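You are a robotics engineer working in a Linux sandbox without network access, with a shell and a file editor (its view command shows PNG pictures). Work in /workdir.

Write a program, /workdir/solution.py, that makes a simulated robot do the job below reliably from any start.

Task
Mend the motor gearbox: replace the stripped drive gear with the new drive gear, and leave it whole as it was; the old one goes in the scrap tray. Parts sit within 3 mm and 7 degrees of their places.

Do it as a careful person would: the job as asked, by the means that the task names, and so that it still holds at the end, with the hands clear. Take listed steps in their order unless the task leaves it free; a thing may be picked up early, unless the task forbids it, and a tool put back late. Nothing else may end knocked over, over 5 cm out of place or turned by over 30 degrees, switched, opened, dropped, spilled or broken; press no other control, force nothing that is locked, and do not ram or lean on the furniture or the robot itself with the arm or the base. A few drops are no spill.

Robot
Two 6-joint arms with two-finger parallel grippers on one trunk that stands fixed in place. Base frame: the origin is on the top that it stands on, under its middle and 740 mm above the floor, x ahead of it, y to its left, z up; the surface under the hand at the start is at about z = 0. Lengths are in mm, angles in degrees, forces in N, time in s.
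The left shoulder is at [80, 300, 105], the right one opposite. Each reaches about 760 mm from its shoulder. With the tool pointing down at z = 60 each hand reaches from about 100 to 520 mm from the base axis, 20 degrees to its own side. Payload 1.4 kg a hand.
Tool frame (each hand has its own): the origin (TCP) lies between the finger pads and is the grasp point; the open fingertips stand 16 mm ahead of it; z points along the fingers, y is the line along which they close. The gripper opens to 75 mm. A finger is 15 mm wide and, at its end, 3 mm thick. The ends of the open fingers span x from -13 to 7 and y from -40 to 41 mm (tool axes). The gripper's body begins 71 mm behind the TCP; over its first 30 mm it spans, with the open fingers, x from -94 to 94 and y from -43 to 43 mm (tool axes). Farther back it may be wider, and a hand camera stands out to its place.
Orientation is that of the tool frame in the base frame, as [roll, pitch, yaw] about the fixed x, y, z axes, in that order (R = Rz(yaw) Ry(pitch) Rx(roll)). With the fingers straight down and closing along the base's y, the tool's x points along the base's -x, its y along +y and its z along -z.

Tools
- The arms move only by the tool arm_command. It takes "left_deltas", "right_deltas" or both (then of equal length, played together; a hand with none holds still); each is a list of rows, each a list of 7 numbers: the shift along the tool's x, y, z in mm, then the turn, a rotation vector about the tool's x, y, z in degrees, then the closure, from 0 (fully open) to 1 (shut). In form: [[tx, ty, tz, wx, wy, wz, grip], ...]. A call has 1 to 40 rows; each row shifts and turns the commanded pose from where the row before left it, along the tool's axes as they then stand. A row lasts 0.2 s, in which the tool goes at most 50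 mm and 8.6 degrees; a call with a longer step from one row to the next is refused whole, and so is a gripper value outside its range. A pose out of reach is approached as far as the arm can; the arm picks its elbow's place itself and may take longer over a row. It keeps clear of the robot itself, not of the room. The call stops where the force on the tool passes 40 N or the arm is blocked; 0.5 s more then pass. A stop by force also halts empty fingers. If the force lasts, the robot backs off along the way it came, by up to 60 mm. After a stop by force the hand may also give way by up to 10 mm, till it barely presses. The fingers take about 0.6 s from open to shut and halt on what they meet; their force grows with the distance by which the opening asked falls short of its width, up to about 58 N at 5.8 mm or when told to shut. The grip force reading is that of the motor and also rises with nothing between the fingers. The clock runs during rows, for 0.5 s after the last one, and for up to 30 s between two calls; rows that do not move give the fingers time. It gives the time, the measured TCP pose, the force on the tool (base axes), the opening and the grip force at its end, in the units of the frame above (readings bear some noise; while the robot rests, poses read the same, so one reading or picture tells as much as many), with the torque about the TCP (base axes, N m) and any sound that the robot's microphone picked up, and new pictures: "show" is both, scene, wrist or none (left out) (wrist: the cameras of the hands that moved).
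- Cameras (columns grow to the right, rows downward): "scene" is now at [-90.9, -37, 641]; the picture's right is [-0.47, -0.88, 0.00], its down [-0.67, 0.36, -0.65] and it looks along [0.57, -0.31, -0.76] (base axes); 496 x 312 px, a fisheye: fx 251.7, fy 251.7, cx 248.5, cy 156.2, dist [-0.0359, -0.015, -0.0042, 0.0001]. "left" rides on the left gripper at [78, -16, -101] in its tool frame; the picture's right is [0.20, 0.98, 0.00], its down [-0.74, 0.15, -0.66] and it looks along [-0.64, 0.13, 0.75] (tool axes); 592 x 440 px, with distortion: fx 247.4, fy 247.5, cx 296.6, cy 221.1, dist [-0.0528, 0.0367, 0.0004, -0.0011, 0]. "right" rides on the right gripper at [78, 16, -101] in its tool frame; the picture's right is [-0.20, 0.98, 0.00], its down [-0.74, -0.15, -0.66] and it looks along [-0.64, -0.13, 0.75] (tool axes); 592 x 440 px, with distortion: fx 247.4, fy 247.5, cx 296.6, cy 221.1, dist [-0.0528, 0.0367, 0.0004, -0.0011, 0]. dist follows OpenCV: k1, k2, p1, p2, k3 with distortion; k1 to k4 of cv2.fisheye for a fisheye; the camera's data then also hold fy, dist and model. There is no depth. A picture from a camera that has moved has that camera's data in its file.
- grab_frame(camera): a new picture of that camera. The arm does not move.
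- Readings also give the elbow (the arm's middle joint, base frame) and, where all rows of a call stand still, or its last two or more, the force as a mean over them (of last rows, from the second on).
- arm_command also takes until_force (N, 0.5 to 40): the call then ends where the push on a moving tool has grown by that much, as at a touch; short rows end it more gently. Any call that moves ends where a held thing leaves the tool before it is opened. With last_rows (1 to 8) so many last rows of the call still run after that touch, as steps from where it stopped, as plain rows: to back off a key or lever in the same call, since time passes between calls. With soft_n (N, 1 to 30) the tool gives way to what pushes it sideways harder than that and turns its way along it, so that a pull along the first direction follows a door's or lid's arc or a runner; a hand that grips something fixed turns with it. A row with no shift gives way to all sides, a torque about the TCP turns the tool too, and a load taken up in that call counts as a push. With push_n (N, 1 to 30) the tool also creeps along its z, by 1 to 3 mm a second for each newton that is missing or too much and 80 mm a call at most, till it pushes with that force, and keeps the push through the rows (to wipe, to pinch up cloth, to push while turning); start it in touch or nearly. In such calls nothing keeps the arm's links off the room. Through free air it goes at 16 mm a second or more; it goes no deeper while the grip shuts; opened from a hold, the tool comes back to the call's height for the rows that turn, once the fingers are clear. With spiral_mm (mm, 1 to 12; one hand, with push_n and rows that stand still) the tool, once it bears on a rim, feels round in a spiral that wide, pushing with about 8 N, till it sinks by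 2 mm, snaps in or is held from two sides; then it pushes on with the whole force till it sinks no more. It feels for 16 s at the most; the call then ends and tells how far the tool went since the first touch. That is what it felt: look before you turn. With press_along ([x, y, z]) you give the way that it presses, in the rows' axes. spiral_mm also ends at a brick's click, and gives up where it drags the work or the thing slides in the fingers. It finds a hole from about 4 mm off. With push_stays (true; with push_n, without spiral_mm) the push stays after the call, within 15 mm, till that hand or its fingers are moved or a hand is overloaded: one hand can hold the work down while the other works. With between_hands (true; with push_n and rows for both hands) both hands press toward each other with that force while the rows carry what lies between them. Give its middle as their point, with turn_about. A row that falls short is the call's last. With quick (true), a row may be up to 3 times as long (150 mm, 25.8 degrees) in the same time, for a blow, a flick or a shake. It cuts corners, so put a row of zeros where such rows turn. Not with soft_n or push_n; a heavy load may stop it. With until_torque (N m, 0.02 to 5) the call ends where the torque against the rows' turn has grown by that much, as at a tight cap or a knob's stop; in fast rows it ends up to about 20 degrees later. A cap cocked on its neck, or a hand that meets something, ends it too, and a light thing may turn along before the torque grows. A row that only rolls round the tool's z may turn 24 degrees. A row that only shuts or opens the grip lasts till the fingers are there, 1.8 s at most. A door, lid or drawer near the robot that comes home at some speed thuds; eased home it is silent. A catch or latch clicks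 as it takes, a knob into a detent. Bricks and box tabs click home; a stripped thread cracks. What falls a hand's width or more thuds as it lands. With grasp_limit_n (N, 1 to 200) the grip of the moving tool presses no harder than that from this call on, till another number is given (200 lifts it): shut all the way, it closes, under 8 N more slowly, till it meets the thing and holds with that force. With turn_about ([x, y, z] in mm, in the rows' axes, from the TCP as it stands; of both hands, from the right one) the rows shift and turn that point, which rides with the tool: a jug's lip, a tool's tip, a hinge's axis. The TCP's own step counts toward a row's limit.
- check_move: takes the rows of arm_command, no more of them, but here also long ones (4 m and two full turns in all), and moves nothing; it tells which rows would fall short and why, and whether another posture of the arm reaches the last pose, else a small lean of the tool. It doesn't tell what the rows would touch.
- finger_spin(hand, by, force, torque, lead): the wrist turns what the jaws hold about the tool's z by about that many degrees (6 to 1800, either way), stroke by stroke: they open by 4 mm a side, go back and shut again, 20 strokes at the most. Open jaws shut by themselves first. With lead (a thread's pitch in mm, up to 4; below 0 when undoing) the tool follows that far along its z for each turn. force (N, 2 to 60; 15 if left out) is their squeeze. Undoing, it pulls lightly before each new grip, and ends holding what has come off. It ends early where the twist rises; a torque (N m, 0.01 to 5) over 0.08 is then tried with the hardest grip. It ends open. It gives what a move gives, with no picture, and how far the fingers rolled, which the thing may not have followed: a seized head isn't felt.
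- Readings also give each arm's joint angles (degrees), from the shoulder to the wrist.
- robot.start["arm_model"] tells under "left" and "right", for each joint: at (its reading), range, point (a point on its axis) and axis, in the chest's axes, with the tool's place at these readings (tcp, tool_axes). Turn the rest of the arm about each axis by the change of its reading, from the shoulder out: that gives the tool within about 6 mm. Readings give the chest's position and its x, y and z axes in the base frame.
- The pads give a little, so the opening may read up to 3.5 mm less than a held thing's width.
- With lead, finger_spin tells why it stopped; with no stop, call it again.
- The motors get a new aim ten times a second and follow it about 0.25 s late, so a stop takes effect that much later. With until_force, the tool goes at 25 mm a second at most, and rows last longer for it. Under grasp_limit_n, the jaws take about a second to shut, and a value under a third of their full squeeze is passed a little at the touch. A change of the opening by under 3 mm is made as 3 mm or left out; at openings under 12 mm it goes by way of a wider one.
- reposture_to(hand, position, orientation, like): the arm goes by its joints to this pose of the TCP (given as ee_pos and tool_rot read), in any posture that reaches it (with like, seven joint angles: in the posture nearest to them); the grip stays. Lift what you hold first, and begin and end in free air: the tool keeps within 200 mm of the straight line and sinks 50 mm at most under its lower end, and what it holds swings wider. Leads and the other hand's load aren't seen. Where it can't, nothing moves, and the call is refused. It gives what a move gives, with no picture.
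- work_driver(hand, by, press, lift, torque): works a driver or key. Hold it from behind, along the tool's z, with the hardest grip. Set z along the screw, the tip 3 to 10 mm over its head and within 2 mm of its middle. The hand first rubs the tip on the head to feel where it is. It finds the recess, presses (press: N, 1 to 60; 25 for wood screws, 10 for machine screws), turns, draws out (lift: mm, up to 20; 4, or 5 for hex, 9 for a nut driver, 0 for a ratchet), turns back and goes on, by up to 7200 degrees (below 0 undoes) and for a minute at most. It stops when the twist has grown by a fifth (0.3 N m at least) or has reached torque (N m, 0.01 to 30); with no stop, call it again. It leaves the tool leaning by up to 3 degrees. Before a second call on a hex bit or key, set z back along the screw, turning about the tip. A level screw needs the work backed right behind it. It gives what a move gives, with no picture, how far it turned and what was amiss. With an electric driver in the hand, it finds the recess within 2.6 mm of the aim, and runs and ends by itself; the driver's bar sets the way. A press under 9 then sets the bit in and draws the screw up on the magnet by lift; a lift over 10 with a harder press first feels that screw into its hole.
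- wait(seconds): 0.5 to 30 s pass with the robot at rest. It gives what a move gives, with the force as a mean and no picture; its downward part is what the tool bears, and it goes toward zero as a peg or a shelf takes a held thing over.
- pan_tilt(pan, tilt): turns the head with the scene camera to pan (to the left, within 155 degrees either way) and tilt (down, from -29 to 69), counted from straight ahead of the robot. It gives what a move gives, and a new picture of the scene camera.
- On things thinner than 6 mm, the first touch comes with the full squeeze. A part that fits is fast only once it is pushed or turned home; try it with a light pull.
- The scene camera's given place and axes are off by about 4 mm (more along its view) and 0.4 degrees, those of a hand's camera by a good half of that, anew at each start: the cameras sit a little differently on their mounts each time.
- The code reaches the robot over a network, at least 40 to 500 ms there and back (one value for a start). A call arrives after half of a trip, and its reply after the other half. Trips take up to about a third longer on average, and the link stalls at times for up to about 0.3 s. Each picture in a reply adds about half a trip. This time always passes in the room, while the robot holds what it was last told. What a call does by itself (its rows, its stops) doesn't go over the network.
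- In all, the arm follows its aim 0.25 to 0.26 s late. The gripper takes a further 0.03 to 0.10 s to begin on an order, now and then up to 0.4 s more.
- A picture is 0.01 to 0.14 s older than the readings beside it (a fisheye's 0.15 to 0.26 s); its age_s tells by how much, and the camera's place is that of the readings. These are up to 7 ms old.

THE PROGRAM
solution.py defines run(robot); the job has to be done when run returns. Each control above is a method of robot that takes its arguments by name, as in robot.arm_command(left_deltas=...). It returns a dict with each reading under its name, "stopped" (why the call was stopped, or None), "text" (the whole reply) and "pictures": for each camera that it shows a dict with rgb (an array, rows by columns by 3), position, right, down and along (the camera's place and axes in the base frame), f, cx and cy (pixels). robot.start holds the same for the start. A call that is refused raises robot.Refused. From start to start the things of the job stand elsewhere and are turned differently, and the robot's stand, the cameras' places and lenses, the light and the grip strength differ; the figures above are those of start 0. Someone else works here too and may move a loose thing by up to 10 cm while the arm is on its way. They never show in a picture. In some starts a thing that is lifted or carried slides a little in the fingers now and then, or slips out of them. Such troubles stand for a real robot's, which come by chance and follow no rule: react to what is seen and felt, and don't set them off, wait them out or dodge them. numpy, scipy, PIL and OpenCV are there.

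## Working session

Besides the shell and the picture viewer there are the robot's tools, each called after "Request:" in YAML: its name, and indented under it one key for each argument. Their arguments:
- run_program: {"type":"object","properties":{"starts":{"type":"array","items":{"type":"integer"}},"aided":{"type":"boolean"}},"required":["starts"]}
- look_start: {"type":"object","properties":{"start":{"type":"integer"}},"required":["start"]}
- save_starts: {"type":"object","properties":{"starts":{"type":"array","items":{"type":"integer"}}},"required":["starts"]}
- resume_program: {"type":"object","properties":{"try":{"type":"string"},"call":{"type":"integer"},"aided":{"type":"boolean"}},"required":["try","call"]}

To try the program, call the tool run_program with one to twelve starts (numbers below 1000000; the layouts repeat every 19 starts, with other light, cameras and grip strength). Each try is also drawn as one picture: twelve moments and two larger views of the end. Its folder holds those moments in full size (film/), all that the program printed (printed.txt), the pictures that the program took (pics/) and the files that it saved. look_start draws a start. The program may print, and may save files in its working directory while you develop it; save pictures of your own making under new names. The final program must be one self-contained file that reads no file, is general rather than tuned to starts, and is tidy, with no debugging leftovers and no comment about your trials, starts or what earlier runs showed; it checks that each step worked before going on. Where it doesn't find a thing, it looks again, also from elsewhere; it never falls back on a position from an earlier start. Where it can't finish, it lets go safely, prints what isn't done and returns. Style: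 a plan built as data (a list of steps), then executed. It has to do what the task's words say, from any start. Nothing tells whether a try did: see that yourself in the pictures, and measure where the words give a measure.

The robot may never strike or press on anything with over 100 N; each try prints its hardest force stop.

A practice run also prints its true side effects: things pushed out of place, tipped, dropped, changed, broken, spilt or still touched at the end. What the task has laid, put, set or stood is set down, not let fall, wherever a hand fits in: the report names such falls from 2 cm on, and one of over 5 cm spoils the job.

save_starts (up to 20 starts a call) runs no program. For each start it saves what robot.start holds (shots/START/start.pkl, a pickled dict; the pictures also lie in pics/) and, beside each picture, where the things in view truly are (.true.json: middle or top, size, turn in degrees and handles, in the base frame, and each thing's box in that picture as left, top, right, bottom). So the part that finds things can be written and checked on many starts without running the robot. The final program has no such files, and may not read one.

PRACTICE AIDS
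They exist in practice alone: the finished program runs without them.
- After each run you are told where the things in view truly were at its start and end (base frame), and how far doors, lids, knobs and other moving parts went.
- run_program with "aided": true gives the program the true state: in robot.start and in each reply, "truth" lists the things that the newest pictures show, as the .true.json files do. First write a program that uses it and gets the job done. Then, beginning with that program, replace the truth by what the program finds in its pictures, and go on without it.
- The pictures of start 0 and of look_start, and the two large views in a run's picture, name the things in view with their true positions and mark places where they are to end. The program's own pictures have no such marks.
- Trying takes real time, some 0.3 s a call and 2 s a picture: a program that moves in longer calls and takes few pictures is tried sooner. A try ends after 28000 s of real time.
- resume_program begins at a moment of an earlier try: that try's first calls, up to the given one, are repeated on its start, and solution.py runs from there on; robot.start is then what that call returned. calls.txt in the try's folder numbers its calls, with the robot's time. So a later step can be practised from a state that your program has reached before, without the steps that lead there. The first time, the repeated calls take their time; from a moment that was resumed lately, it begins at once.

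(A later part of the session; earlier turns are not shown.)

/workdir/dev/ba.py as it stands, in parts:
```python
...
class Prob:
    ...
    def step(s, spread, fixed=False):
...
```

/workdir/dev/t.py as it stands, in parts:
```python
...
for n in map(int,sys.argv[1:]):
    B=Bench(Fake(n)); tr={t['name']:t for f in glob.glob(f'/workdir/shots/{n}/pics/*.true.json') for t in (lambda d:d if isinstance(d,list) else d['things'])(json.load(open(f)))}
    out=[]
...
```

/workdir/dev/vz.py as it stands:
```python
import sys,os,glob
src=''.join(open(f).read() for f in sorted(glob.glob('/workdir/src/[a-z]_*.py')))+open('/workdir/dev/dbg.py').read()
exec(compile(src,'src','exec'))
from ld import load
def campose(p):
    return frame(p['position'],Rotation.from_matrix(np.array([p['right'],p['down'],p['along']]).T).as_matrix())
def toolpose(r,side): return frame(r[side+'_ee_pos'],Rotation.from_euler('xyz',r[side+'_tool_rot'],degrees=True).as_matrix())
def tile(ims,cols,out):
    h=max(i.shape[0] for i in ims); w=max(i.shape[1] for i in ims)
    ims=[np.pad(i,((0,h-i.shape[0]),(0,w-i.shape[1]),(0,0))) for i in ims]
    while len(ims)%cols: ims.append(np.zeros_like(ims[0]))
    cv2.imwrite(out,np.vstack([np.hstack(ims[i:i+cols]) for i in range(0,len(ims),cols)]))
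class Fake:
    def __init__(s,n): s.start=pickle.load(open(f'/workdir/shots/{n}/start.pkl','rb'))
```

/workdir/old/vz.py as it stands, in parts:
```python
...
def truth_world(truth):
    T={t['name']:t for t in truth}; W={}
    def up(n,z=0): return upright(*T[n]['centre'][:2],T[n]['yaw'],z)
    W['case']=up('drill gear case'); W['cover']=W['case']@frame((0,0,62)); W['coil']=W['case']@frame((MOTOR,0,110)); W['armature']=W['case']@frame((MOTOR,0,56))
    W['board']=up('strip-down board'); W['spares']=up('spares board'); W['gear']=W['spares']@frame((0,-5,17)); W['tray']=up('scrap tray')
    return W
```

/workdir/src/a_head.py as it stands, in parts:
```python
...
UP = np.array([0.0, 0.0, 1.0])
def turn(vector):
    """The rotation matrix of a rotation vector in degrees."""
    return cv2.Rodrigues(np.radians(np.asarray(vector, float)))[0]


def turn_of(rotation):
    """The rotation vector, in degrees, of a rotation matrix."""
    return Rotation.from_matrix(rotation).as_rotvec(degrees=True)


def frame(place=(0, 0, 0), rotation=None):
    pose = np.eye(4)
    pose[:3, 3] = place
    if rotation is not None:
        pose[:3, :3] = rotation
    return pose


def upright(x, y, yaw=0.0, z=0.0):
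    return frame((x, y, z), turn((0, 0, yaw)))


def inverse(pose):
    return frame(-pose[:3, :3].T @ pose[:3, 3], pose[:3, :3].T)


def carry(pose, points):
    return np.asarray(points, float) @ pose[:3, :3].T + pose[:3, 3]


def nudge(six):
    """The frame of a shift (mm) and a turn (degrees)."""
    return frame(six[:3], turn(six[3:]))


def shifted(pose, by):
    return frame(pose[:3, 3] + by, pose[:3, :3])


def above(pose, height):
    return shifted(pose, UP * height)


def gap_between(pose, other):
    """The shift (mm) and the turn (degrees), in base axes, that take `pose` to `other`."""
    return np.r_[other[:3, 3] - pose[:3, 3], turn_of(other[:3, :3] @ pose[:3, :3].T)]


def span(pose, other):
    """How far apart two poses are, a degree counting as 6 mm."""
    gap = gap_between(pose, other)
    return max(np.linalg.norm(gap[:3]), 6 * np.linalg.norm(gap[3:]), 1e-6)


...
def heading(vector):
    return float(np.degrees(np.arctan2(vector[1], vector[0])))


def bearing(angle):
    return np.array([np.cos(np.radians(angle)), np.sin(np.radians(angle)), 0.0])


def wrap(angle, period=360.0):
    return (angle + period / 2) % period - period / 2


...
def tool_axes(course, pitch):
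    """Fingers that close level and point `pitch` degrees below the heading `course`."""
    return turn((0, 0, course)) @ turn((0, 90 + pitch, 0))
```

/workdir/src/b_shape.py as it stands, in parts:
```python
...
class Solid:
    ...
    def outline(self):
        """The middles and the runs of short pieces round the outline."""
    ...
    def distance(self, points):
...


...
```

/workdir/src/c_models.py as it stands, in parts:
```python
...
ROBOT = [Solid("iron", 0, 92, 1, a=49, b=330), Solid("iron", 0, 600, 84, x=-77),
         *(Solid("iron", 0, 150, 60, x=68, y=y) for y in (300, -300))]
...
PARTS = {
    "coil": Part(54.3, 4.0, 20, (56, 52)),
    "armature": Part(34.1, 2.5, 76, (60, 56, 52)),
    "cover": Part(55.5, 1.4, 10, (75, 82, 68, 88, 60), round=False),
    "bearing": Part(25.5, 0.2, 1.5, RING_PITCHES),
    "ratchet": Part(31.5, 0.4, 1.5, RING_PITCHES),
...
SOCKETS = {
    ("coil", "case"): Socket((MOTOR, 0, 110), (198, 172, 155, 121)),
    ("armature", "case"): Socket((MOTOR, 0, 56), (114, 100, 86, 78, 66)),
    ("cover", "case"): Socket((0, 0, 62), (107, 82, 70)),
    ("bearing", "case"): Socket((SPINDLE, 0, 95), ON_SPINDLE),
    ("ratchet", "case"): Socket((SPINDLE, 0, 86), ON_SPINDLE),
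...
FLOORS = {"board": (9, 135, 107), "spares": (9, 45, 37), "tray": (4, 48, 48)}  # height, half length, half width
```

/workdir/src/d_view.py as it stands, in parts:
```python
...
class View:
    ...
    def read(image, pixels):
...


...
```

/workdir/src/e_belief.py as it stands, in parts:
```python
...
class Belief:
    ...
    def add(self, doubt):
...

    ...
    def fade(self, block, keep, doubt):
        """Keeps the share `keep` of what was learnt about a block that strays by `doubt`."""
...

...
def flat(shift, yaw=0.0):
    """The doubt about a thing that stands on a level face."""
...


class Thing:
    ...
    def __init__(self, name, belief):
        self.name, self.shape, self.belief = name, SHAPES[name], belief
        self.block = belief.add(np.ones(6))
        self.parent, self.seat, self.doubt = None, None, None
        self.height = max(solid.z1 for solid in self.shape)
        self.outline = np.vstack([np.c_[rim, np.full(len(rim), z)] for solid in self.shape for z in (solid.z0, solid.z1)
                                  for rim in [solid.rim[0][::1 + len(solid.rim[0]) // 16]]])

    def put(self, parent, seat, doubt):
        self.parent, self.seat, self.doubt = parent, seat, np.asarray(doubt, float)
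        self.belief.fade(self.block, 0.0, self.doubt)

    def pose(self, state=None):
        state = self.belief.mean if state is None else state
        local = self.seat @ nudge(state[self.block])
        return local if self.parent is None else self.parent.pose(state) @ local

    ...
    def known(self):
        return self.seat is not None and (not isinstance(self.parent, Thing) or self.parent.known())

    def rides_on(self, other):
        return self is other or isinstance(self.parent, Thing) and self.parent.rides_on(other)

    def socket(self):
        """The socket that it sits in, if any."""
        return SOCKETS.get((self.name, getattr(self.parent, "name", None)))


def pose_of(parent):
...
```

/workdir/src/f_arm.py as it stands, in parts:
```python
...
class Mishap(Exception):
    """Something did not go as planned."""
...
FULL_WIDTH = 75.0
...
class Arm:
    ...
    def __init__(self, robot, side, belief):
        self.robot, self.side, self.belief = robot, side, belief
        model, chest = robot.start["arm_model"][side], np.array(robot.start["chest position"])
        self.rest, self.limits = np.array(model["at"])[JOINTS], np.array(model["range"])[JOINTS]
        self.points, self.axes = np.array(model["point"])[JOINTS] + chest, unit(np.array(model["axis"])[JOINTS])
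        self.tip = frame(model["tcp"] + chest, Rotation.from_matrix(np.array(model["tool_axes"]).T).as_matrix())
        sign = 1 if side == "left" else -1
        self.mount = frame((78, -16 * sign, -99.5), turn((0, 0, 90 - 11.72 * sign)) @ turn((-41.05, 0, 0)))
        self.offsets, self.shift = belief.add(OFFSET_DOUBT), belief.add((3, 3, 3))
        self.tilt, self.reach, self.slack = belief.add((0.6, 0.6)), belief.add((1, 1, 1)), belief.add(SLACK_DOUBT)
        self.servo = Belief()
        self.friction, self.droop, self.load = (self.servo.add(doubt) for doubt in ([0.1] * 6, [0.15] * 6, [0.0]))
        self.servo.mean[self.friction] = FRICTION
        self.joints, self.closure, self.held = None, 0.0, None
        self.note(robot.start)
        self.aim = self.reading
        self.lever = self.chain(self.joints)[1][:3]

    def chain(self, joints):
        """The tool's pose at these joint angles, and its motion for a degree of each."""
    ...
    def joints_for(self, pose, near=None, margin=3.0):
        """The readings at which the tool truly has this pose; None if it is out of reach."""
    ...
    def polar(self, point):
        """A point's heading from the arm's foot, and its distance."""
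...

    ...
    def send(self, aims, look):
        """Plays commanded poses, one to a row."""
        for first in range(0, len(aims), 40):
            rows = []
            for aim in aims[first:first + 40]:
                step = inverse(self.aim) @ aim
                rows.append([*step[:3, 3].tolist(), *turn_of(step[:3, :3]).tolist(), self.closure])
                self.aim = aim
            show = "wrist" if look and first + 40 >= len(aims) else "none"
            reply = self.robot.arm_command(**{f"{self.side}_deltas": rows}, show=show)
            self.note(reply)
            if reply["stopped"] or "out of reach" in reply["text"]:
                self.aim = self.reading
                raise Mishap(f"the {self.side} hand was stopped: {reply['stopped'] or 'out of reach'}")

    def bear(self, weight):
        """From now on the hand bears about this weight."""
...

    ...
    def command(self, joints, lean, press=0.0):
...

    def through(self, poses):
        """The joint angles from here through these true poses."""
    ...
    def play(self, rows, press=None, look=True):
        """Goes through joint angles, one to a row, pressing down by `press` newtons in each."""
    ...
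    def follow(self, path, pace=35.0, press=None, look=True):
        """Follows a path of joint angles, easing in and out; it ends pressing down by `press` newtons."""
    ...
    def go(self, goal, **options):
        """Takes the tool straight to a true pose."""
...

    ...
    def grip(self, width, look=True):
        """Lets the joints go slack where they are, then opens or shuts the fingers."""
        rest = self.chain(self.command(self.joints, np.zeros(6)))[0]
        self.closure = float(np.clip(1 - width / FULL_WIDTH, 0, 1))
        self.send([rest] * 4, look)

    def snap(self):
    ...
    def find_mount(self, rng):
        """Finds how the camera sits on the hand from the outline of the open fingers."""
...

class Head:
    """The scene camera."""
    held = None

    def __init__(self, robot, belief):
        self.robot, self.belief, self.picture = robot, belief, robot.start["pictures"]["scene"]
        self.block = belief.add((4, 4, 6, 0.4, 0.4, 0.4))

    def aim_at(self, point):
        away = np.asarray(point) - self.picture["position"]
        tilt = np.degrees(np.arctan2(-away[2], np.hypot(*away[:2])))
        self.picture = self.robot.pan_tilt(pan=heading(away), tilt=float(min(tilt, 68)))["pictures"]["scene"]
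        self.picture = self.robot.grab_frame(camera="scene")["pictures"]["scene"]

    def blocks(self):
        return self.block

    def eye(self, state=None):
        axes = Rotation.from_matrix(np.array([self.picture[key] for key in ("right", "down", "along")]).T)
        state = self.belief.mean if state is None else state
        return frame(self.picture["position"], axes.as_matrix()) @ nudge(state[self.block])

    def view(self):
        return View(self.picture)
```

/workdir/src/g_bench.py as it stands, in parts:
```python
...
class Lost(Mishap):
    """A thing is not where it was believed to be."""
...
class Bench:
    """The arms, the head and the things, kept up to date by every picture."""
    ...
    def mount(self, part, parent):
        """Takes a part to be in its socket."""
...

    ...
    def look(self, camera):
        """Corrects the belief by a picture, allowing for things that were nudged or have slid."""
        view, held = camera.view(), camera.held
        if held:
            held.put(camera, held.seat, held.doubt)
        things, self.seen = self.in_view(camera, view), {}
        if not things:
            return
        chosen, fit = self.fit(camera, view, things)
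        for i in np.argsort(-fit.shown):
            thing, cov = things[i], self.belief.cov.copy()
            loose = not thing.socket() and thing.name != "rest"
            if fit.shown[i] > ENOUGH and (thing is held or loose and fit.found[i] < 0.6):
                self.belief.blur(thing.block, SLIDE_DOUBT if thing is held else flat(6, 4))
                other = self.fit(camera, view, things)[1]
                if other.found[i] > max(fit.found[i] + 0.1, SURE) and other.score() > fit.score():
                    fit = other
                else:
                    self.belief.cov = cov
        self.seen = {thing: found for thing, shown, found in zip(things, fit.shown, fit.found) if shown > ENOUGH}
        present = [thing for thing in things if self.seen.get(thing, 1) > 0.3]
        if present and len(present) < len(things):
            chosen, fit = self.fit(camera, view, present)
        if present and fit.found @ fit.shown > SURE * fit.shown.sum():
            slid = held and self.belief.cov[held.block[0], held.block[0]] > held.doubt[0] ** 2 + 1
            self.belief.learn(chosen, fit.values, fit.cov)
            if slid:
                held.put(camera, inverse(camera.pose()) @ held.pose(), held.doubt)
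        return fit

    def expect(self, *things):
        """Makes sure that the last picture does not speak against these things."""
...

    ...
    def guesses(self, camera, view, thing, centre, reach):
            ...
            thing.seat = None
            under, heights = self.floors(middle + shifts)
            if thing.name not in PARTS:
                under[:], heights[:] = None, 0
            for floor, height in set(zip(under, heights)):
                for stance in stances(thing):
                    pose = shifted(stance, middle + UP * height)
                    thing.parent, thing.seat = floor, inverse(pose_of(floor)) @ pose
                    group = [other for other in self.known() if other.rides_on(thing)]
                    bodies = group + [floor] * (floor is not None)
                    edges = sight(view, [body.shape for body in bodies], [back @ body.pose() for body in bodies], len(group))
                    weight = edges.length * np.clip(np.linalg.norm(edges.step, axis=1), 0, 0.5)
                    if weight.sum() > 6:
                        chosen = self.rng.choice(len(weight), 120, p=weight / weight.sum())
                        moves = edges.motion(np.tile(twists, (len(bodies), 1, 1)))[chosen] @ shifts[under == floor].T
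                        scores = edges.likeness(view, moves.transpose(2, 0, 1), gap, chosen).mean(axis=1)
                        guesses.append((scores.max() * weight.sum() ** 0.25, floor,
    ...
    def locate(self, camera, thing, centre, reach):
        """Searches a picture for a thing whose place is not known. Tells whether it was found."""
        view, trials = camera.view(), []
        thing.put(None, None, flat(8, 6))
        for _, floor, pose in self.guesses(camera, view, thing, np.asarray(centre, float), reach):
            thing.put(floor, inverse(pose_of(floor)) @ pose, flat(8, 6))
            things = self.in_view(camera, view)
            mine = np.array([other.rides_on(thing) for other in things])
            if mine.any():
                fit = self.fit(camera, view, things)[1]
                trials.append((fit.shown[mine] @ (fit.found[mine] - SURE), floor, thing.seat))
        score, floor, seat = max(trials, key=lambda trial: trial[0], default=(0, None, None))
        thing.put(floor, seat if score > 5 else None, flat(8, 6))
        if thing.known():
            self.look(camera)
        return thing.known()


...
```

```bash
cd /workdir; python - <<'E'
import re
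def sub(f,a,b):
    s=open(f).read(); assert s.count(a)==1,(f,a,s.count(a)); open(f,'w').write(s.replace(a,b))
sub('src/e_belief.py','''        self.parent, self.seat, self.doubt = None, None, None
''','''        self.parent, self.seat, self.doubt, self.pivot = None, None, None, None
''')
sub('src/e_belief.py','''    def put(self, parent, seat, doubt):
        self.parent, self.seat, self.doubt = parent, seat, np.asarray(doubt, float)
        self.belief.fade(self.block, 0.0, self.doubt)
''','''        self.radius = np.linalg.norm(self.outline[:, :2], axis=1).max()

    def put(self, parent, seat, doubt, pivot=frame()):
        """Sets its place anew, with a doubt that is given along and about the axes of `pivot`."""
        self.parent, self.seat, self.doubt, self.pivot = parent, seat, np.asarray(doubt, float), pivot
        self.belief.fade(self.block, 0.0, self.doubt)
''')
s=open('src/e_belief.py').read().replace('//16]]])\n\n        self.radius','//16]]])\n        self.radius').replace('// 16]]])\n\n        self.radius','// 16]]])\n        self.radius'); open('src/e_belief.py','w').write(s)
sub('src/e_belief.py','''        local = self.seat @ nudge(state[self.block])
''','''        local = self.seat @ self.pivot @ nudge(state[self.block]) @ inverse(self.pivot)
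''')
sub('src/e_belief.py','''        return SOCKETS.get((self.name, getattr(self.parent, "name", None)))
''','''        return socket_of(self, self.parent)

    def lineage(self):
        """The things that it rides on, from the table up, and itself."""
        return (self.parent.lineage() if isinstance(self.parent, Thing) else []) + [self]


def socket_of(part, parent):
    return SOCKETS.get((part.name, parent.name)) if isinstance(parent, Thing) else None
''')
sub('src/e_belief.py','''    def rides_on(self, other):
        return self is other or isinstance(self.parent, Thing) and self.parent.rides_on(other)

''','')
sub('src/e_belief.py','''        return self.seat is not None and (not isinstance(self.parent, Thing) or self.parent.known())
''','''        return all(thing.seat is not None for thing in self.lineage())
''')
sub('src/g_bench.py','if other.rides_on(thing)]','if thing in other.lineage()]')
sub('src/g_bench.py','[other.rides_on(thing) for other in things]','[thing in other.lineage() for other in things]')
sub('src/g_bench.py','held.put(camera, held.seat, held.doubt)','held.put(camera, held.seat, held.doubt, held.pivot)')
sub('src/g_bench.py','@ held.pose(), held.doubt)','@ held.pose(), held.doubt, held.pivot)')
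sub('src/f_arm.py','''        self.joints, self.closure, self.held = None, 0.0, None
''','''        self.joints, self.opening, self.held = None, FULL_WIDTH, None
''')
sub('src/f_arm.py','''turn_of(step[:3, :3]).tolist(), self.closure])''','''turn_of(step[:3, :3]).tolist(), closure])''')
sub('src/f_arm.py','''        for first in range(0, len(aims), 40):
''','''        closure = float(np.clip(1 - self.opening / FULL_WIDTH, 0, 1))
        for first in range(0, len(aims), 40):
''')
sub('src/f_arm.py','''        rest = self.chain(self.command(self.joints, np.zeros(6)))[0]
        self.closure = float(np.clip(1 - width / FULL_WIDTH, 0, 1))
        self.send([rest] * 4, look)
''','''        self.opening = width
        self.send([self.chain(self.command(self.joints, np.zeros(6)))[0]] * 4, look)
''')
sub('src/f_arm.py','''        sign = 1 if side == "left" else -1
        self.mount = frame((78, -16 * sign, -99.5), turn((0, 0, 90 - 11.72 * sign)) @ turn((-41.05, 0, 0)))
''','''        self.outward = 1 if side == "left" else -1
        self.mount = frame((78, -16 * self.outward, -99.5), turn((0, 0, 90 - 11.72 * self.outward)) @ turn((-41.05, 0, 0)))
''')
sub('src/f_arm.py','''0.65




class Head''','''0.65


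class Head''')
E
cat > src/h_plan.py <<'E'
# ----------------------------------------------------------------------------- grasps, places and routes

ROOM = 12  # mm kept between a travelling hand and anything else
JAW_GAP = 18  # mm by which the open fingers are wider than a part
COURSES = (0, 15, -15, 30, -30, 50, -50, 70, -70, 90, -90)  # of the fingers, from straight away from the arm's foot


def grasp_of(part, course, pitch):
    """The tool's pose in a part's frame that has its axis between the pads, with the fingers along `course`."""
    axes = tool_axes(course, pitch)
    place = -axes @ (1, 0, 14)
    place[2] = PARTS[part.name].toe - (axes @ (5.7, 0, 16))[2]
    return frame(place, axes)


def course_of(tool):
    return heading(tool[:3, 1]) - 90


def rise_of(part, parent):
    """How far the hand goes straight down to, and up from, a part on this parent."""
    socket = socket_of(part, parent)
    return max(30, part.height - PARTS[part.name].toe + 15, socket.stops[0] + 10 - socket.place[2] if socket else 0)


def placed(balls, poses):
    """All the balls at all the poses."""
    return np.vstack([np.c_[carry(pose, balls[:, :3]), balls[:, 3]] for pose in poses])


def body_of(part):
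    """Points all over a part, as balls in its frame."""
    points = np.vstack([part.outline * (share, share, 1) for share in (1, 0.5)])
    return np.c_[points, np.zeros(len(points))]


class Planner:
    """Chooses among the ways of doing a thing one that is within reach and clear of all that is known."""

    def __init__(self, bench):
        self.bench = bench

    def room(self, balls, without=None, floor=-1.0):
        """The least gap between the balls and what stands higher than `floor`, but for the thing `without`."""
        middles, radii = balls[:, :3], balls[:, 3]
        gaps = [solid.distance(middles) - 10 for solid in ROBOT] + [middles[:, 2]] * (floor < 0)
        for thing in self.bench.known():
            if thing is not without and not isinstance(thing.parent, Arm):
                pose = thing.pose()
                local = carry(inverse(pose), middles)
                gaps += [solid.distance(local) for solid in thing.shape if carry(pose, UP * solid.z1)[2] > floor]
        return (np.min(gaps, axis=0) - radii).min()

    def suits(self, arm, part, parent, pose, grasp, margin):
        """Can the open hand go straight down to the part at this pose, and up again?"""
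        poses = [above(pose @ grasp, height) for height in np.linspace(0, rise_of(part, parent), 5)]
        if arm.polar(poses[0][:3, 3])[1] < 150 + 3 * margin:
            return False
        balls = placed(arm.balls(min(PARTS[part.name].width + JAW_GAP, FULL_WIDTH)), poses)
        return (self.room(balls, part, pose[2, 3] + 1) > margin - 4
                and all(arm.joints_for(poses[i], margin=1 + margin / 2) is not None for i in (-1, 0)))

    def grasps(self, arm, part, pitch):
        """The grasps at this pitch by which an arm can take a part from where it is."""
        pose = part.pose()
        away = arm.polar(pose[:3, 3])[0] - heading(pose[:3, 0])
        courses = away + np.array(COURSES) if PARTS[part.name].round else (0, 180)
        for course in courses:
            grasp = grasp_of(part, course, pitch)
            if self.suits(arm, part, part.parent, pose, grasp, 5):
                yield grasp

    def spots(self, arm, part, parent):
        """Free places for a part on a thing's floor or on the table, in that thing's frame, the handiest first."""
        height, *half = FLOORS[parent.name] if parent else (0, 330, 500)
        axes = [np.arange(-((side - part.radius - 8) // 14), (side - part.radius - 8) // 14 + 1) * 14 for side in half]
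        spots = np.stack(np.meshgrid(*axes, [height]), axis=-1).reshape(-1, 3) + (0 if parent else (100, 0, 0))
        places = carry(pose_of(parent), spots)
        reaches = {other: np.linalg.norm(places[:, :2] - other.points[0, :2], axis=1) for other in self.bench.arms}
        if parent is None:
            costs = sum(np.abs(reach - 310) for reach in reaches.values()) + 1000 * (places[:, 0] < 150)
        elif parent.name == "board":
            to_case = np.linalg.norm(places - self.bench.things["case"].pose()[:3, 3], axis=1)
            costs = np.abs(reaches[arm] - 290) + to_case * (0.5 if part.height < 20 else -0.3)
        else:
            costs = np.linalg.norm(spots[:, :2], axis=1)
        for i in np.argsort(costs)[:250]:
            column = np.array([(*places[i] + UP * z, part.radius) for z in (5, part.height)])
            if self.room(column, part, places[i, 2] + 1) > (18 if parent is None or parent.name == "board" else 4):
                yield spots[i]

    def seat(self, arm, part, grasp, parent, margin):
        """A place on `parent` at which an arm can set down a part that it holds by this grasp, or None."""
        socket, base = socket_of(part, parent), pose_of(parent)
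        for spot in [np.array(socket.place)] if socket else self.spots(arm, part, parent):
            away = arm.polar(carry(base, spot))[0] - heading(base[:3, 0]) - course_of(grasp)
            as_it_was = socket and parent.name == "case" and part.name != "new gear"
            for yaw in (0,) * bool(as_it_was) or away + np.array(COURSES if socket else COURSES[:3]):
                seat = upright(*spot[:2], yaw, spot[2])
                if self.suits(arm, part, parent, base @ seat, grasp, margin):
                    return seat
        return None

    def hold(self, part, parent):
        """An arm and a grasp that take a part from where it is to `parent`, or None."""
        arms = sorted(self.bench.arms, key=lambda arm: arm.polar(part.pose()[:3, 3])[1])
        for pitch in PARTS[part.name].pitches:
            for arm in arms:
                for tried, grasp in enumerate(self.grasps(arm, part, pitch)):
                    if self.seat(arm, part, grasp, parent, 5) is not None:
                        return arm, grasp
                    if not socket_of(part, parent):
                        break
        return None

    def load(self, arm):
        """Balls, in the tool's frame, that hold the hand and what it carries."""
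        balls = [arm.balls(width) for width in (arm.width, min(arm.opening, FULL_WIDTH) or arm.width)]
        if arm.held:
            balls.append(placed(body_of(arm.held), [inverse(arm.pose()) @ arm.held.pose()]))
        return np.vstack(balls)

    @staticmethod
    def raised(arm, pose, height):
        """Joint angles that have the tool over this pose at `height` or more, tipped and drawn in if need be."""
        course, reach = arm.polar(pose[:3, 3])
        place = pose[:3, 3] + UP * max(0, height - pose[2, 3])
        for tip in range(0, 50, 4):
            inward = bearing(course) * (reach - np.clip(reach, 220, 330)) * min(1, tip / 24)
            joints = arm.joints_for(frame(place - inward, turn(-tip * bearing(course + 90)) @ pose[:3, :3]), margin=1)
            if joints is not None:
                return joints
        return None

    def route(self, arm, goal):
        """Joint angles along the lowest clear way to a pose."""
        end, balls, routes = arm.joints_for(goal, margin=0), self.load(arm), []
        if end is None:
            raise Mishap(f"the {arm.side} hand cannot reach {goal[:3, 3].round()}")
        at_ends = self.room(placed(balls, [arm.pose(), goal]))
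        for height in range(int(min(arm.pose()[2, 3], goal[2, 3])), 275, 15):
            knots = [arm.joints, self.raised(arm, arm.pose(), height), self.raised(arm, goal, height), end]
            if all(knot is not None for knot in knots):
                path = np.vstack([np.linspace(a, b, 2 + int(np.abs(b - a).max() / 1.5)) for a, b in zip(knots, knots[1:])])
                routes.append((self.room(placed(balls, [arm.pose(joints=joints) for joints in path])), path))
                if routes[-1][0] > min(2 * ROOM, at_ends - 1):
                    break
        room, path = max(routes, key=lambda route: route[0], default=(-np.inf, None))
        if room < min(3, at_ends - 3):
            raise Mishap(f"the {arm.side} hand has no clear way to {goal[:3, 3].round()}")
        return path

    def vantage(self, arm, point, aside=0):
        """A clear pose from which the hand's camera sees a point from above, or None."""
        course = arm.polar(point)[0] + aside
        for pitch, height in ((85, 130), (78, 170), (70, 200), (58, 235)):
            pose = frame(UP * height, tool_axes(course, pitch))
            eye = carry(pose, arm.mount[:3, 3])
            back = (eye[2] - point[2]) / np.tan(np.radians(pitch - 24)) + eye @ bearing(course)
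            for more in (0, -40, 40, -80, 80, 140, 200):
                other = shifted(pose, point * (1, 1, 0) - bearing(course) * (back + more))
                if (arm.polar(other[:3, 3])[1] > 170 and arm.joints_for(other) is not None
                        and self.room(placed(self.load(arm), [other])) > 2 * ROOM):
                    return other
        return None


E
cat > src/i_skill.py <<'E'
# ----------------------------------------------------------------------------- skills

HELD_DOUBT = (0.7, 0.4, 0.6, 0.6, 0.8, 0.4)  # along the fingers' course, across it and up; and about these
WORK_AREA = ((320, 60, 0), (170, 450))  # the middle of the table's part within reach, and half its size


class Worker:
    """What the robot can do with the things on the bench. Each skill checks its outcome and raises Mishap."""

    def __init__(self, robot):
        self.bench = Bench(robot)
        self.planner = Planner(self.bench)
        self.ceilings = {}  # for a hand down at its work, the height at which it is free again
        self.parked = set()

    def look(self, arm, *expected):
        self.bench.look(arm)
        self.bench.expect(*(thing for each in expected if each for thing in each.lineage()))

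    def leave(self, arm):
        """Takes a hand straight up from its work."""
        for _ in range(3):
            short = self.ceilings.get(arm, 0) - arm.pose()[2, 3]
            if short > 4:
                arm.go(above(arm.pose(), short), pace=8 if arm.held else 15)
        self.ceilings.pop(arm, None)

    def park(self, arm):
        if arm not in self.parked:
            self.leave(arm)
            course = 60 * arm.outward
            goal = frame(np.r_[arm.points[0, :2], 225] + 250 * bearing(course), tool_axes(course, 58))
            arm.follow(self.planner.route(arm, goal), look=False)
            self.parked.add(arm)

    def travel(self, arm, goal):
        for other in self.bench.arms:
            if other is not arm:
                self.park(other)
        self.leave(arm)
        self.parked.discard(arm)
        arm.follow(self.planner.route(arm, goal))

    def settle(self, arm, aim, within, *expected, pace=12):
        """Brings the tool to a pose that each new picture may correct."""
        for _ in range(4):
            if span(arm.pose(), aim()) < 4 * within and np.linalg.norm(gap_between(arm.pose(), aim())[:3]) < within:
                break
            arm.go(aim(), pace=pace)
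            self.look(arm, *expected)

    def begin(self):
        for arm in self.bench.arms:
            arm.find_mount(self.bench.rng)
        for arm in self.bench.arms:
            self.park(arm)
        self.bench.head.aim_at(WORK_AREA[0])

    def end(self):
        for arm in self.bench.arms:
            self.park(arm)

    def find(self, thing):
        """Looks for a thing with the head, then with the hands from several sides."""
        bench = self.bench
        centre, reach = (thing.last_seen, (130, 130)) if thing.last_seen is not None else WORK_AREA
        if not bench.locate(bench.head, thing, centre, reach):
            raise Mishap(f"the {thing.name} was not found")

    def survey(self, thing):
        """Looks at a thing from close by, which also tells how the arm's readings are off."""
        point = carry(thing.pose(), UP * thing.height / 2)
        arm = min(self.bench.arms, key=lambda arm: arm.polar(point)[1])
        for aside in (20, -20):
            goal = self.planner.vantage(arm, point, aside)
            if goal is not None:
                self.travel(arm, goal)
                self.look(arm, thing)

    def take(self, arm, part, grasp):
        """Grips a part and lifts it clear."""
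        parent, spec = part.parent, PARTS[part.name]
        rise = rise_of(part, parent)

        def aim(height=0.0):
            return above(part.pose() @ grasp, height)

        arm.opening = spec.width + JAW_GAP
        self.travel(arm, aim(rise))
        self.look(arm, part)
        self.settle(arm, lambda: aim(rise), 3, part)
        self.ceilings[arm] = aim(rise)[2, 3]
        self.settle(arm, aim, 1.3, part)
        arm.grip(0)
        if not -3.5 < arm.width - spec.width < 2.5:
            arm.grip(spec.width + JAW_GAP, look=False)
            raise Lost(part)
        pivot = upright(0, 0, course_of(grasp), spec.toe + 4)
        seat = inverse(arm.pose()) @ part.pose()
        part.put(arm, shifted(seat, carry(seat, pivot[:3, 3]) * (0, -1, 0)), HELD_DOUBT, pivot)
        arm.held = part
        arm.bear(spec.weight)
        self.leave(arm)
        self.look(arm, part)

    def feel(self, arm, centre, radius):
        """Rubs the held part round on the rim that it rests on, pressing lightly, for it to sink in."""
        angles = np.arange(0, 541, 30)
        radii = radius * np.minimum(1, np.minimum(angles, 540 - angles) / 90)
        poses = [shifted(centre, size * bearing(angle)) for angle, size in zip(angles, radii)]
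        arm.play(arm.through(poses)[1:], press=PARTS[arm.held.name].weight + 1.5)

    def lower(self, arm, aim, last):
        """Lowers the held part to a pose, feeling for the way where it is held up."""
        part = arm.held
        arm.go(aim(), pace=5, press=PARTS[part.name].weight + 1.5 if last else 0)
        for radius in (0, 2, 3, 4.5, 6, None):
            self.look(arm)
            high = arm.pose()[2, 3] - aim()[2, 3]
            if high < (1.8 if last else 2.5):
                return
            if radius == 0:
                arm.go(aim(), pace=5, press=PARTS[part.name].weight + 1.5)
            elif radius:
                self.feel(arm, above(aim(), high - 1), radius)
        raise Mishap(f"the {part.name} stays {high:.0f} mm high")

    def put(self, arm, parent, seat):
        """Sets the held part down, lets go and makes sure that it stays."""
        part = arm.held
        socket, spec = socket_of(part, parent), PARTS[part.name]
        stops = [stop - seat[2, 3] for stop in socket.stops] if socket else [8]
        rise = rise_of(part, parent)

        def aim(height):
            return above(pose_of(parent) @ seat, height) @ inverse(part.pose()) @ arm.pose()

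        self.travel(arm, aim(rise))
        self.look(arm, parent, part)
        self.ceilings[arm] = aim(rise)[2, 3]
        self.settle(arm, lambda: aim(stops[0]), 0.9 if socket else 3, parent, part)
        for stop in stops[1:] + [0]:
            self.lower(arm, lambda: aim(stop), stop == 0)
        where = inverse(pose_of(parent)) @ part.pose()
        arm.bear(0)
        arm.grip(spec.width + JAW_GAP, look=False)
        arm.held = None
        if socket:
            self.bench.mount(part, parent)
            part.seat = seat
        else:
            part.put(parent, upright(*where[:2, 3], heading(where[:3, 0]), seat[2, 3]), flat(1.2, 0 if spec.round else 1.5))
        self.leave(arm)
        self.look(arm, part)

    def move(self, part, target):
        """Takes a part to its target, by way of the table where no single grasp will do."""
        for _ in range(6):
            if part.parent is target:
                return
            if isinstance(part.parent, Arm):
                arm = part.parent
                grasp = inverse(part.pose()) @ arm.pose()
                seats = ((parent, self.planner.seat(arm, part, grasp, parent, 0)) for parent in (target, None))
                way = next((way for way in seats if way[1] is not None), None)
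                if way is None:
                    raise Mishap(f"there is no place for the {part.name}")
                self.put(arm, *way)
            else:
                way = self.planner.hold(part, target) or self.planner.hold(part, None)
                if way is None:
                    raise Mishap(f"the {part.name} is out of reach")
                self.take(way[0], part, way[1])
        raise Mishap(f"the {part.name} cannot be brought to the {target.name}")


E
cat > src/j_run.py <<'E'
# ----------------------------------------------------------------------------- the job

PLAN = [
    ("begin",),
    ("find", "case"), ("find", "board"), ("find", "spares"), ("find", "tray"),
    ("survey", "tray"), ("survey", "board"), ("survey", "case"),
    ("move", "coil", "board"),
    ("move", "armature", "rest"),
    ("move", "cover", "board"),
    ("move", "bearing", "board"),
    ("move", "ratchet", "board"),
    ("move", "spacer", "board"),
    ("move", "old gear", "tray"),
    ("move", "new gear", "case"),
    ("move", "spacer", "case"),
    ("move", "ratchet", "case"),
    ("move", "bearing", "case"),
    ("move", "cover", "case"),
    ("move", "armature", "case"),
    ("move", "coil", "case"),
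    ("end",),
]


def run(robot):
    worker = Worker(robot)
    for number, (skill, *names) in enumerate(PLAN):
        try:
            getattr(worker, skill)(*(worker.bench.things[name] for name in names))
        except Mishap as mishap:
            print(f"Stopped, as {mishap}. Not done:", "; ".join(" ".join(step) for step in PLAN[number:]))
            return
    print("Done.")
E
python - <<'E'
def sub(f,a,b):
    s=open(f).read(); assert s.count(a)==1,(f,a,s.count(a)); open(f,'w').write(s.replace(a,b))
sub('/workdir/src/e_belief.py','''self.pivot = None, None, None, None
''','''self.pivot, self.last_seen = None, None, None, None, None
''')
E
sed -n 52,75p src/e_belief.py
cat > dev/pl.py <<'E'
# offline: plan the whole job on the true layouts
from vz import *
import json
N={'case':'drill gear case','board':'strip-down board','spares':'spares board','tray':'scrap tray'}
def truth(n): return {t['name']:t for f in glob.glob(f'/workdir/shots/{n}/pics/*.true.json') for t in json.load(open(f))['things']}
def easel_room(tr,balls):
    e=tr.get('gearbox leaflet')
    if not e: return 999
    P=upright(*e['centre'][:2],e['yaw']); l=carry(inverse(P),balls[:,:3])
    # local y points away from the robot; the sheet leans from the front foot to the back
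    front=-96+np.clip(l[:,2],0,265)*0.45
    d=np.sqrt(np.maximum(np.abs(l[:,0])-210,0)**2+(np.maximum(front-l[:,1],0)*.9)**2+np.maximum(l[:,2]-265,0)**2)-balls[:,3]
    return d.min()
for n in map(int,sys.argv[1:]):
    W=Worker(Fake(n)); B=W.bench; P=W.planner; tr=truth(n); T=B.things
    if any(v not in tr for v in N.values()): print(n,'missing',[v for v in N.values() if v not in tr]); continue
    for k,v in N.items(): T[k].put(None,upright(*tr[v]['centre'][:2],tr[v]['yaw']),flat(1,1))
    out=[]; t0=time.time(); worst=999; ez=999
    def goto(arm,goal):
        global worst,ez
        for o in B.arms:
            if o is not arm and o not in W.parked:
                W.parked.add(o); c=60*o.outward; o.joints=P.route(o,frame(np.r_[o.points[0,:2],225]+250*bearing(c),tool_axes(c,58)))[-1]
        W.parked.discard(arm)
        path=P.route(arm,goal); b=placed(P.load(arm),[arm.pose(joints=j) for j in path]); worst=min(worst,P.room(b)); ez=min(ez,easel_room(tr,placed(P.load(arm),[arm.pose(joints=j) for j in path[-5:]]))); arm.joints=path[-1]
    for a in B.arms:
        c=60*a.outward; a.joints=a.joints_for(frame(np.r_[a.points[0,:2],225]+250*bearing(c),tool_axes(c,58))); W.parked.add(a)
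    try:
      for skill,*names in PLAN:
        if skill=='survey':
            th=T[names[0]]; point=carry(th.pose(),UP*th.height/2); arm=min(B.arms,key=lambda a:a.polar(point)[1])
            for aside in (20,-20):
                g=P.vantage(arm,point,aside)
                if g is None: out.append('NOVANT '+th.name)
                else: goto(arm,g)
        if skill!='move': continue
        part,target=T[names[0]],T[names[1]]
        for _ in range(3):
            if part.parent is target: break
            to=target; way=P.hold(part,target)
            if way is None: to=None; way=P.hold(part,None)
            if way is None: raise Mishap('no way '+part.name)
            arm,g=way; arm.opening=arm.width=min(75,PARTS[part.name].width+18); rise=rise_of(part,part.parent)
            src=part.pose(); goto(arm,above(src@g,rise)); ez=min(ez,easel_room(tr,placed(P.load(arm),[src@g])))
            part.put(arm,inverse(g),HELD_DOUBT); arm.held=part; arm.width=PARTS[part.name].width; arm.opening=0
            seat=P.seat(arm,part,g,to,0); dst=pose_of(to)@seat; goto(arm,above(dst@g,rise_of(part,to))); ez=min(ez,easel_room(tr,placed(P.load(arm),[dst@g])))
            part.put(to,seat,flat(1)); arm.held=None; arm.width=arm.opening=min(75,PARTS[part.name].width+18)
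            f=lambda p:'%d/%d'%(arm.polar((p@g)[:3,3])[1],wrap(course_of(p@g)-arm.polar(p[:3,3])[0]))
            out.append('%s%s p%d %s>%s%s'%(part.name[:5],arm.side[0].upper(),round(np.degrees(np.arcsin(-g[2,2]))),f(src),f(dst),'' if to else ' TABLE'))
    except Mishap as m: out.append('FAIL '+str(m))
    print(n,'%.0fs room %.0f easel %.0f'%(time.time()-t0,worst,ez),' | '.join(out),flush=True)
E
export OMP_NUM_THREADS=1; cd dev; timeout 500 python pl.py 0 1 2 3
```

```text
        self.name, self.shape, self.belief = name, SHAPES[name], belief
        self.block = belief.add(np.ones(6))
        self.parent, self.seat, self.doubt, self.pivot, self.last_seen = None, None, None, None, None
        self.height = max(solid.z1 for solid in self.shape)
        self.outline = np.vstack([np.c_[rim, np.full(len(rim), z)] for solid in self.shape for z in (solid.z0, solid.z1)
                                  for rim in [solid.rim[0][::1 + len(solid.rim[0]) // 16]]])
        self.radius = np.linalg.norm(self.outline[:, :2], axis=1).max()

    def put(self, parent, seat, doubt, pivot=frame()):
        """Sets its place anew, with a doubt that is given along and about the axes of `pivot`."""
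        self.parent, self.seat, self.doubt, self.pivot = parent, seat, np.asarray(doubt, float), pivot
        self.belief.fade(self.block, 0.0, self.doubt)

    def pose(self, state=None):
        state = self.belief.mean if state is None else state
        local = self.seat @ self.pivot @ nudge(state[self.block]) @ inverse(self.pivot)
        return local if self.parent is None else self.parent.pose(state) @ local

    def blocks(self):
        """The entries of the belief that its pose depends on."""
        return self.block if self.parent is None else np.r_[self.block, self.parent.blocks()]

    def known(self):
        return all(thing.seat is not None for thing in self.lineage())Traceback (most recent call last):
  File "/workdir/dev/pl.py", line 40, in <module>
    to=target; way=P.hold(part,target)
                   ~~~~~~^^^^^^^^^^^^^
  File "src", line 1119, in hold
  File "src", line 1080, in grasps
  File "src", line 1070, in suits
  File "src", line 1056, in room
TypeError: can't multiply sequence by non-int of type 'numpy.bool'
```

```bash
cd /workdir; sed -i 's/\[middles\[:, 2\]\] \* (floor < 0)/([middles[:, 2]] if floor < 0 else [])/' src/h_plan.py; export OMP_NUM_THREADS=1; cd dev; (timeout 550 python pl.py 0 1 2 3 4 5 6 7 8 > /tmp/a.txt 2>&1 &) ; timeout 550 python pl.py 9 10 11 12 13 14 15 16 17 18 > /tmp/b.txt 2>&1; sleep 5; cat /tmp/a.txt /tmp/b.txt
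```

```text
0 23s room 3 easel 85 coilL p56 364/0>277/0 | armatL p60 365/0>258/0 | coverL p75 359/-38>312/0 TABLE | coverL p75 312/0>312/0 TABLE | coverL p75 312/0>312/0 TABLE | beariL p80 350/0>250/0 | ratchL p80 350/0>307/-15 | spaceL p80 350/0>208/15 | old gL p80 350/0>365/0 TABLE | old gR p80 317/-30>353/0 TABLE | old gL p80 329/50>365/0 TABLE | new gL p80 449/0>350/0 | spaceL p80 208/15>350/0 | ratchL p80 307/-30>350/-15 | beariL p80 250/0>350/0 | coverL p75 312/0>359/-38 | armatL p60 258/0>365/0 | coilL p56 277/0>364/0
1 14s room -0 easel 97 coilL p56 373/0>279/0 | armatL p60 374/0>314/0 | coverL p75 367/-36>288/0 | beariL p80 357/0>215/0 | ratchL p80 357/0>248/15 | spaceL p80 357/0>230/0 | old gL p80 357/0>313/0 TABLE | old gL p80 313/0>313/0 TABLE | old gL p80 313/0>313/0 TABLE | new gL p80 441/0>357/0 | spaceL p80 230/30>358/30 | ratchL p80 249/69>358/55 | beariL p80 215/0>357/0 | coverL p68 286/0>366/-36 | armatL p60 314/0>374/0 | coilL p56 279/0>373/0
2 16s room 4 easel 51 coilL p56 295/0>287/0 | armatL p60 296/0>278/0 | coverL p75 287/-1>265/0 | beariL p80 275/0>201/15 | ratchL p80 275/0>232/0 | spaceL p80 275/0>237/0 | old gL p80 275/0>326/0 TABLE | old gR p80 300/0>300/0 TABLE | old gR p80 300/0>300/0 TABLE | new gR p80 369/0>403/0 | spaceL p72 235/0>273/0 | ratchL p80 232/30>275/30 | beariL p80 202/30>275/15 | FAIL no way cover
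3 17s room 3 easel 60 coilL p56 342/0>283/0 | armatL p60 343/0>277/0 | coverL p82 338/-33>229/-15 | beariL p80 326/0>313/-15 | ratchL p80 326/0>243/15 | spaceL p80 326/0>230/0 | old gL p80 326/0>313/0 TABLE | old gL p80 313/0>313/0 TABLE | old gL p80 313/0>313/0 TABLE | new gL p80 428/0>326/0 | spaceL p72 228/0>324/0 | ratchL p64 240/15>322/0 | beariL p80 313/-30>326/-15 | FAIL no way cover
4 16s room 12 easel 54 coilL p56 287/0>284/0 | armatL p60 288/0>350/0 | coverL p75 279/-16>281/0 | beariL p80 268/0>353/0 | ratchL p80 268/0>310/0 | spaceL p80 268/0>338/0 | old gL p80 268/0>313/0 TABLE | old gR p80 313/0>313/0 TABLE | old gR p80 313/0>313/0 TABLE | new gL p80 462/0>268/0 | spaceL p80 338/0>268/0 | ratchL p80 310/15>268/15 | beariL p80 353/0>268/0 | coverL p75 281/0>279/-16 | armatL p60 350/0>288/0 | coilL p56 284/0>287/0
5 18s room 4 easel 94 coilL p56 334/0>287/0 | armatL p60 335/0>282/0 | coverL p68 336/-72>234/15 | beariL p80 332/0>240/0 | ratchL p80 332/0>329/0 | spaceL p80 332/0>350/0 | old gL p80 332/0>313/0 TABLE | old gL p80 313/0>313/0 TABLE | old gL p80 313/0>313/0 TABLE | new gL p80 452/0>332/0 | spaceL p80 350/0>332/0 | ratchL p80 329/0>332/0 | beariL p80 240/50>333/50 | coverL p60 233/15>335/-72 | armatL p60 282/0>335/0 | coilL p56 287/0>334/0
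6 18s room -0 easel 103 coilL p56 315/0>280/0 | armatL p60 316/0>326/0 | coverL p75 319/-77>271/-15 | beariL p80 315/0>325/0 | ratchL p80 315/0>356/0 | spaceL p80 315/0>197/15 | old gL p80 315/0>313/0 TABLE | old gL p80 313/0>313/0 TABLE | old gL p80 313/0>313/0 TABLE | new gR p72 363/0>435/0 | spaceL p80 197/30>315/15 | ratchL p80 356/0>315/0 | beariL p80 325/0>315/0 | coverL p60 267/-15>318/-77 | armatL p60 326/0>316/0 | coilL p56 280/0>315/0
7 18s room 2 easel 63 coilL p56 228/0>285/0 | armatL p60 229/0>324/0 | coverL p75 229/-64>287/0 | beariL p80 223/0>256/15 | ratchL p80 223/0>334/0 | spaceL p80 223/0>224/0 | old gL p80 223/0>313/0 TABLE | old gR p80 313/0>313/0 TABLE | old gR p80 313/0>313/0 TABLE | new gL p80 479/0>223/0 | spaceL p80 224/0>223/0 | ratchL p80 334/0>223/0 | beariL p80 257/70>224/55 | coverL p75 287/0>229/-64 | armatL p60 324/0>229/0 | coilL p56 285/0>228/0
9 17s room -3 easel 79 coilL p56 288/0>289/0 | armatL p60 289/0>282/0 | coverL p68 291/-76>240/-15 | beariL p80 288/0>254/0 | ratchL p80 288/0>313/-14 | spaceL p80 288/0>206/15 | old gL p80 288/0>313/0 TABLE | old gL p80 313/0>313/0 TABLE | old gL p80 313/0>313/0 TABLE | new gL p80 438/0>288/0 | spaceL p80 206/30>288/15 | ratchL p80 313/-30>288/-15 | beariL p72 252/14>286/14 | FAIL no way cover
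10 17s room 6 easel 83 coilL p56 337/0>281/0 | armatL p60 338/0>307/0 | coverL p75 336/-61>223/0 | beariL p80 330/0>265/0 | ratchL p80 330/0>354/0 | spaceL p80 330/0>327/0 | old gL p80 330/0>313/0 TABLE | old gR p80 313/0>313/0 TABLE | old gR p80 313/0>313/0 TABLE | new gL p80 406/0>330/0 | spaceL p80 327/15>330/15 | ratchL p80 354/0>330/0 | beariL p80 265/0>330/0 | coverL p75 223/0>336/-61 | armatL p60 307/0>338/0 | coilL p56 281/0>337/0
11 3s room 12 easel 125 coilL p56 369/0>285/0 | armatL p60 370/0>269/0 | FAIL no way cover
12 16s room -4 easel 117 coilL p56 342/0>279/0 | armatL p60 342/0>288/0 | coverL p75 350/82>255/0 | beariL p80 351/0>321/0 | ratchL p80 351/0>228/15 | spaceL p80 351/0>194/15 | old gL p80 351/0>313/0 TABLE | old gL p80 313/0>313/0 TABLE | old gL p80 313/0>313/0 TABLE | new gL p80 451/0>351/0 | spaceL p80 194/30>351/15 | ratchL p80 228/30>351/15 | beariL p80 321/-15>351/-15 | coverL p68 254/0>350/82 | armatL p60 288/0>342/0 | coilL p56 279/0>342/0
13 15s room 1 easel 54 coilL p56 353/0>288/0 | armatL p60 353/0>290/0 | coverL p75 355/-74>215/15 | beariL p80 351/0>240/15 | ratchL p80 351/0>339/0 | spaceL p80 351/0>261/-14 | old gL p80 351/0>313/0 TABLE | old gL p80 313/0>313/0 TABLE | old gL p80 313/0>313/0 TABLE | new gL p80 452/0>351/0 | spaceL p80 261/-30>351/-15 | ratchL p80 339/0>351/0 | beariL p80 241/50>351/35 | coverL p68 213/15>355/-74 | armatL p60 290/0>353/0 | coilL p56 288/0>353/0
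14 13s room 3 easel 95 coilL p56 395/0>280/0 | armatL p60 396/0>284/0 | coverL p75 389/-30>240/0 | beariL p80 378/0>314/-14 | ratchL p80 378/0>245/15 | spaceL p80 378/0>338/0 | old gL p80 378/0>313/0 TABLE | old gL p80 313/0>313/0 TABLE | old gL p80 313/0>313/0 TABLE | new gL p80 463/0>378/0 | spaceL p80 338/0>378/0 | ratchL p64 241/15>375/0 | beariL p80 314/-15>378/0 | FAIL no way cover
15 13s room -2 easel 107 coilL p56 331/0>289/0 | armatL p60 331/0>296/0 | coverL p75 325/-34>279/0 | beariL p80 315/0>205/15 | ratchL p80 315/0>241/15 | spaceL p80 315/0>228/0 | old gL p80 315/0>313/0 TABLE | old gR p80 313/0>313/0 TABLE | old gR p80 313/0>313/0 TABLE | new gR p80 312/0>395/0 | spaceL p80 228/50>315/49 | ratchL p80 241/50>315/35 | beariL p64 202/30>311/15 | coverL p60 276/0>322/-34 | armatL p60 296/0>331/0 | coilL p56 289/0>331/0
16 16s room 3 easel 70 coilL p56 387/0>281/0 | armatL p60 388/0>317/0 | coverL p68 391/-79>266/15 | beariL p80 388/0>220/0 | ratchL p80 388/0>356/0 | spaceL p80 388/0>323/0 | old gL p80 388/0>313/0 TABLE | old gL p80 313/0>313/0 TABLE | old gL p80 313/0>313/0 TABLE | new gL p80 469/0>388/0 | spaceL p80 323/15>388/15 | ratchL p80 356/0>388/0 | beariL p80 221/-50>389/-49 | coverL p60 264/15>391/-79 | armatL p60 317/0>388/0 | coilL p56 281/0>387/0
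17 13s room 1 easel 79 coilL p56 332/0>278/0 | armatL p60 333/0>280/0 | coverL p82 327/-34>232/-15 | beariL p80 316/0>306/-15 | ratchL p80 316/0>247/0 | spaceL p80 316/0>333/0 | old gL p80 316/0>313/0 TABLE | old gR p80 313/0>313/0 TABLE | old gR p80 313/0>313/0 TABLE | new gL p80 399/0>316/0 | spaceL p80 333/0>316/0 | ratchL p64 244/15>312/15 | beariL p80 306/-30>316/-14 | FAIL no way cover
18 14s room -8 easel 68 coilL p56 256/0>291/0 | armatL p60 257/0>366/0 | coverL p75 252/-44>284/0 | beariL p80 243/0>347/0 | ratchL p80 243/0>340/0 | spaceL p80 243/0>355/0 | old gL p80 243/0>313/0 TABLE | old gR p80 313/0>313/0 TABLE | old gR p80 313/0>313/0 TABLE | new gL p80 442/0>243/0 | spaceL p64 351/0>239/0 | ratchL p80 340/0>243/0 | beariL p80 347/0>243/0 | coverL p75 284/0>252/-44 | armatL p60 366/0>257/0 | coilL p56 291/0>256/0
```

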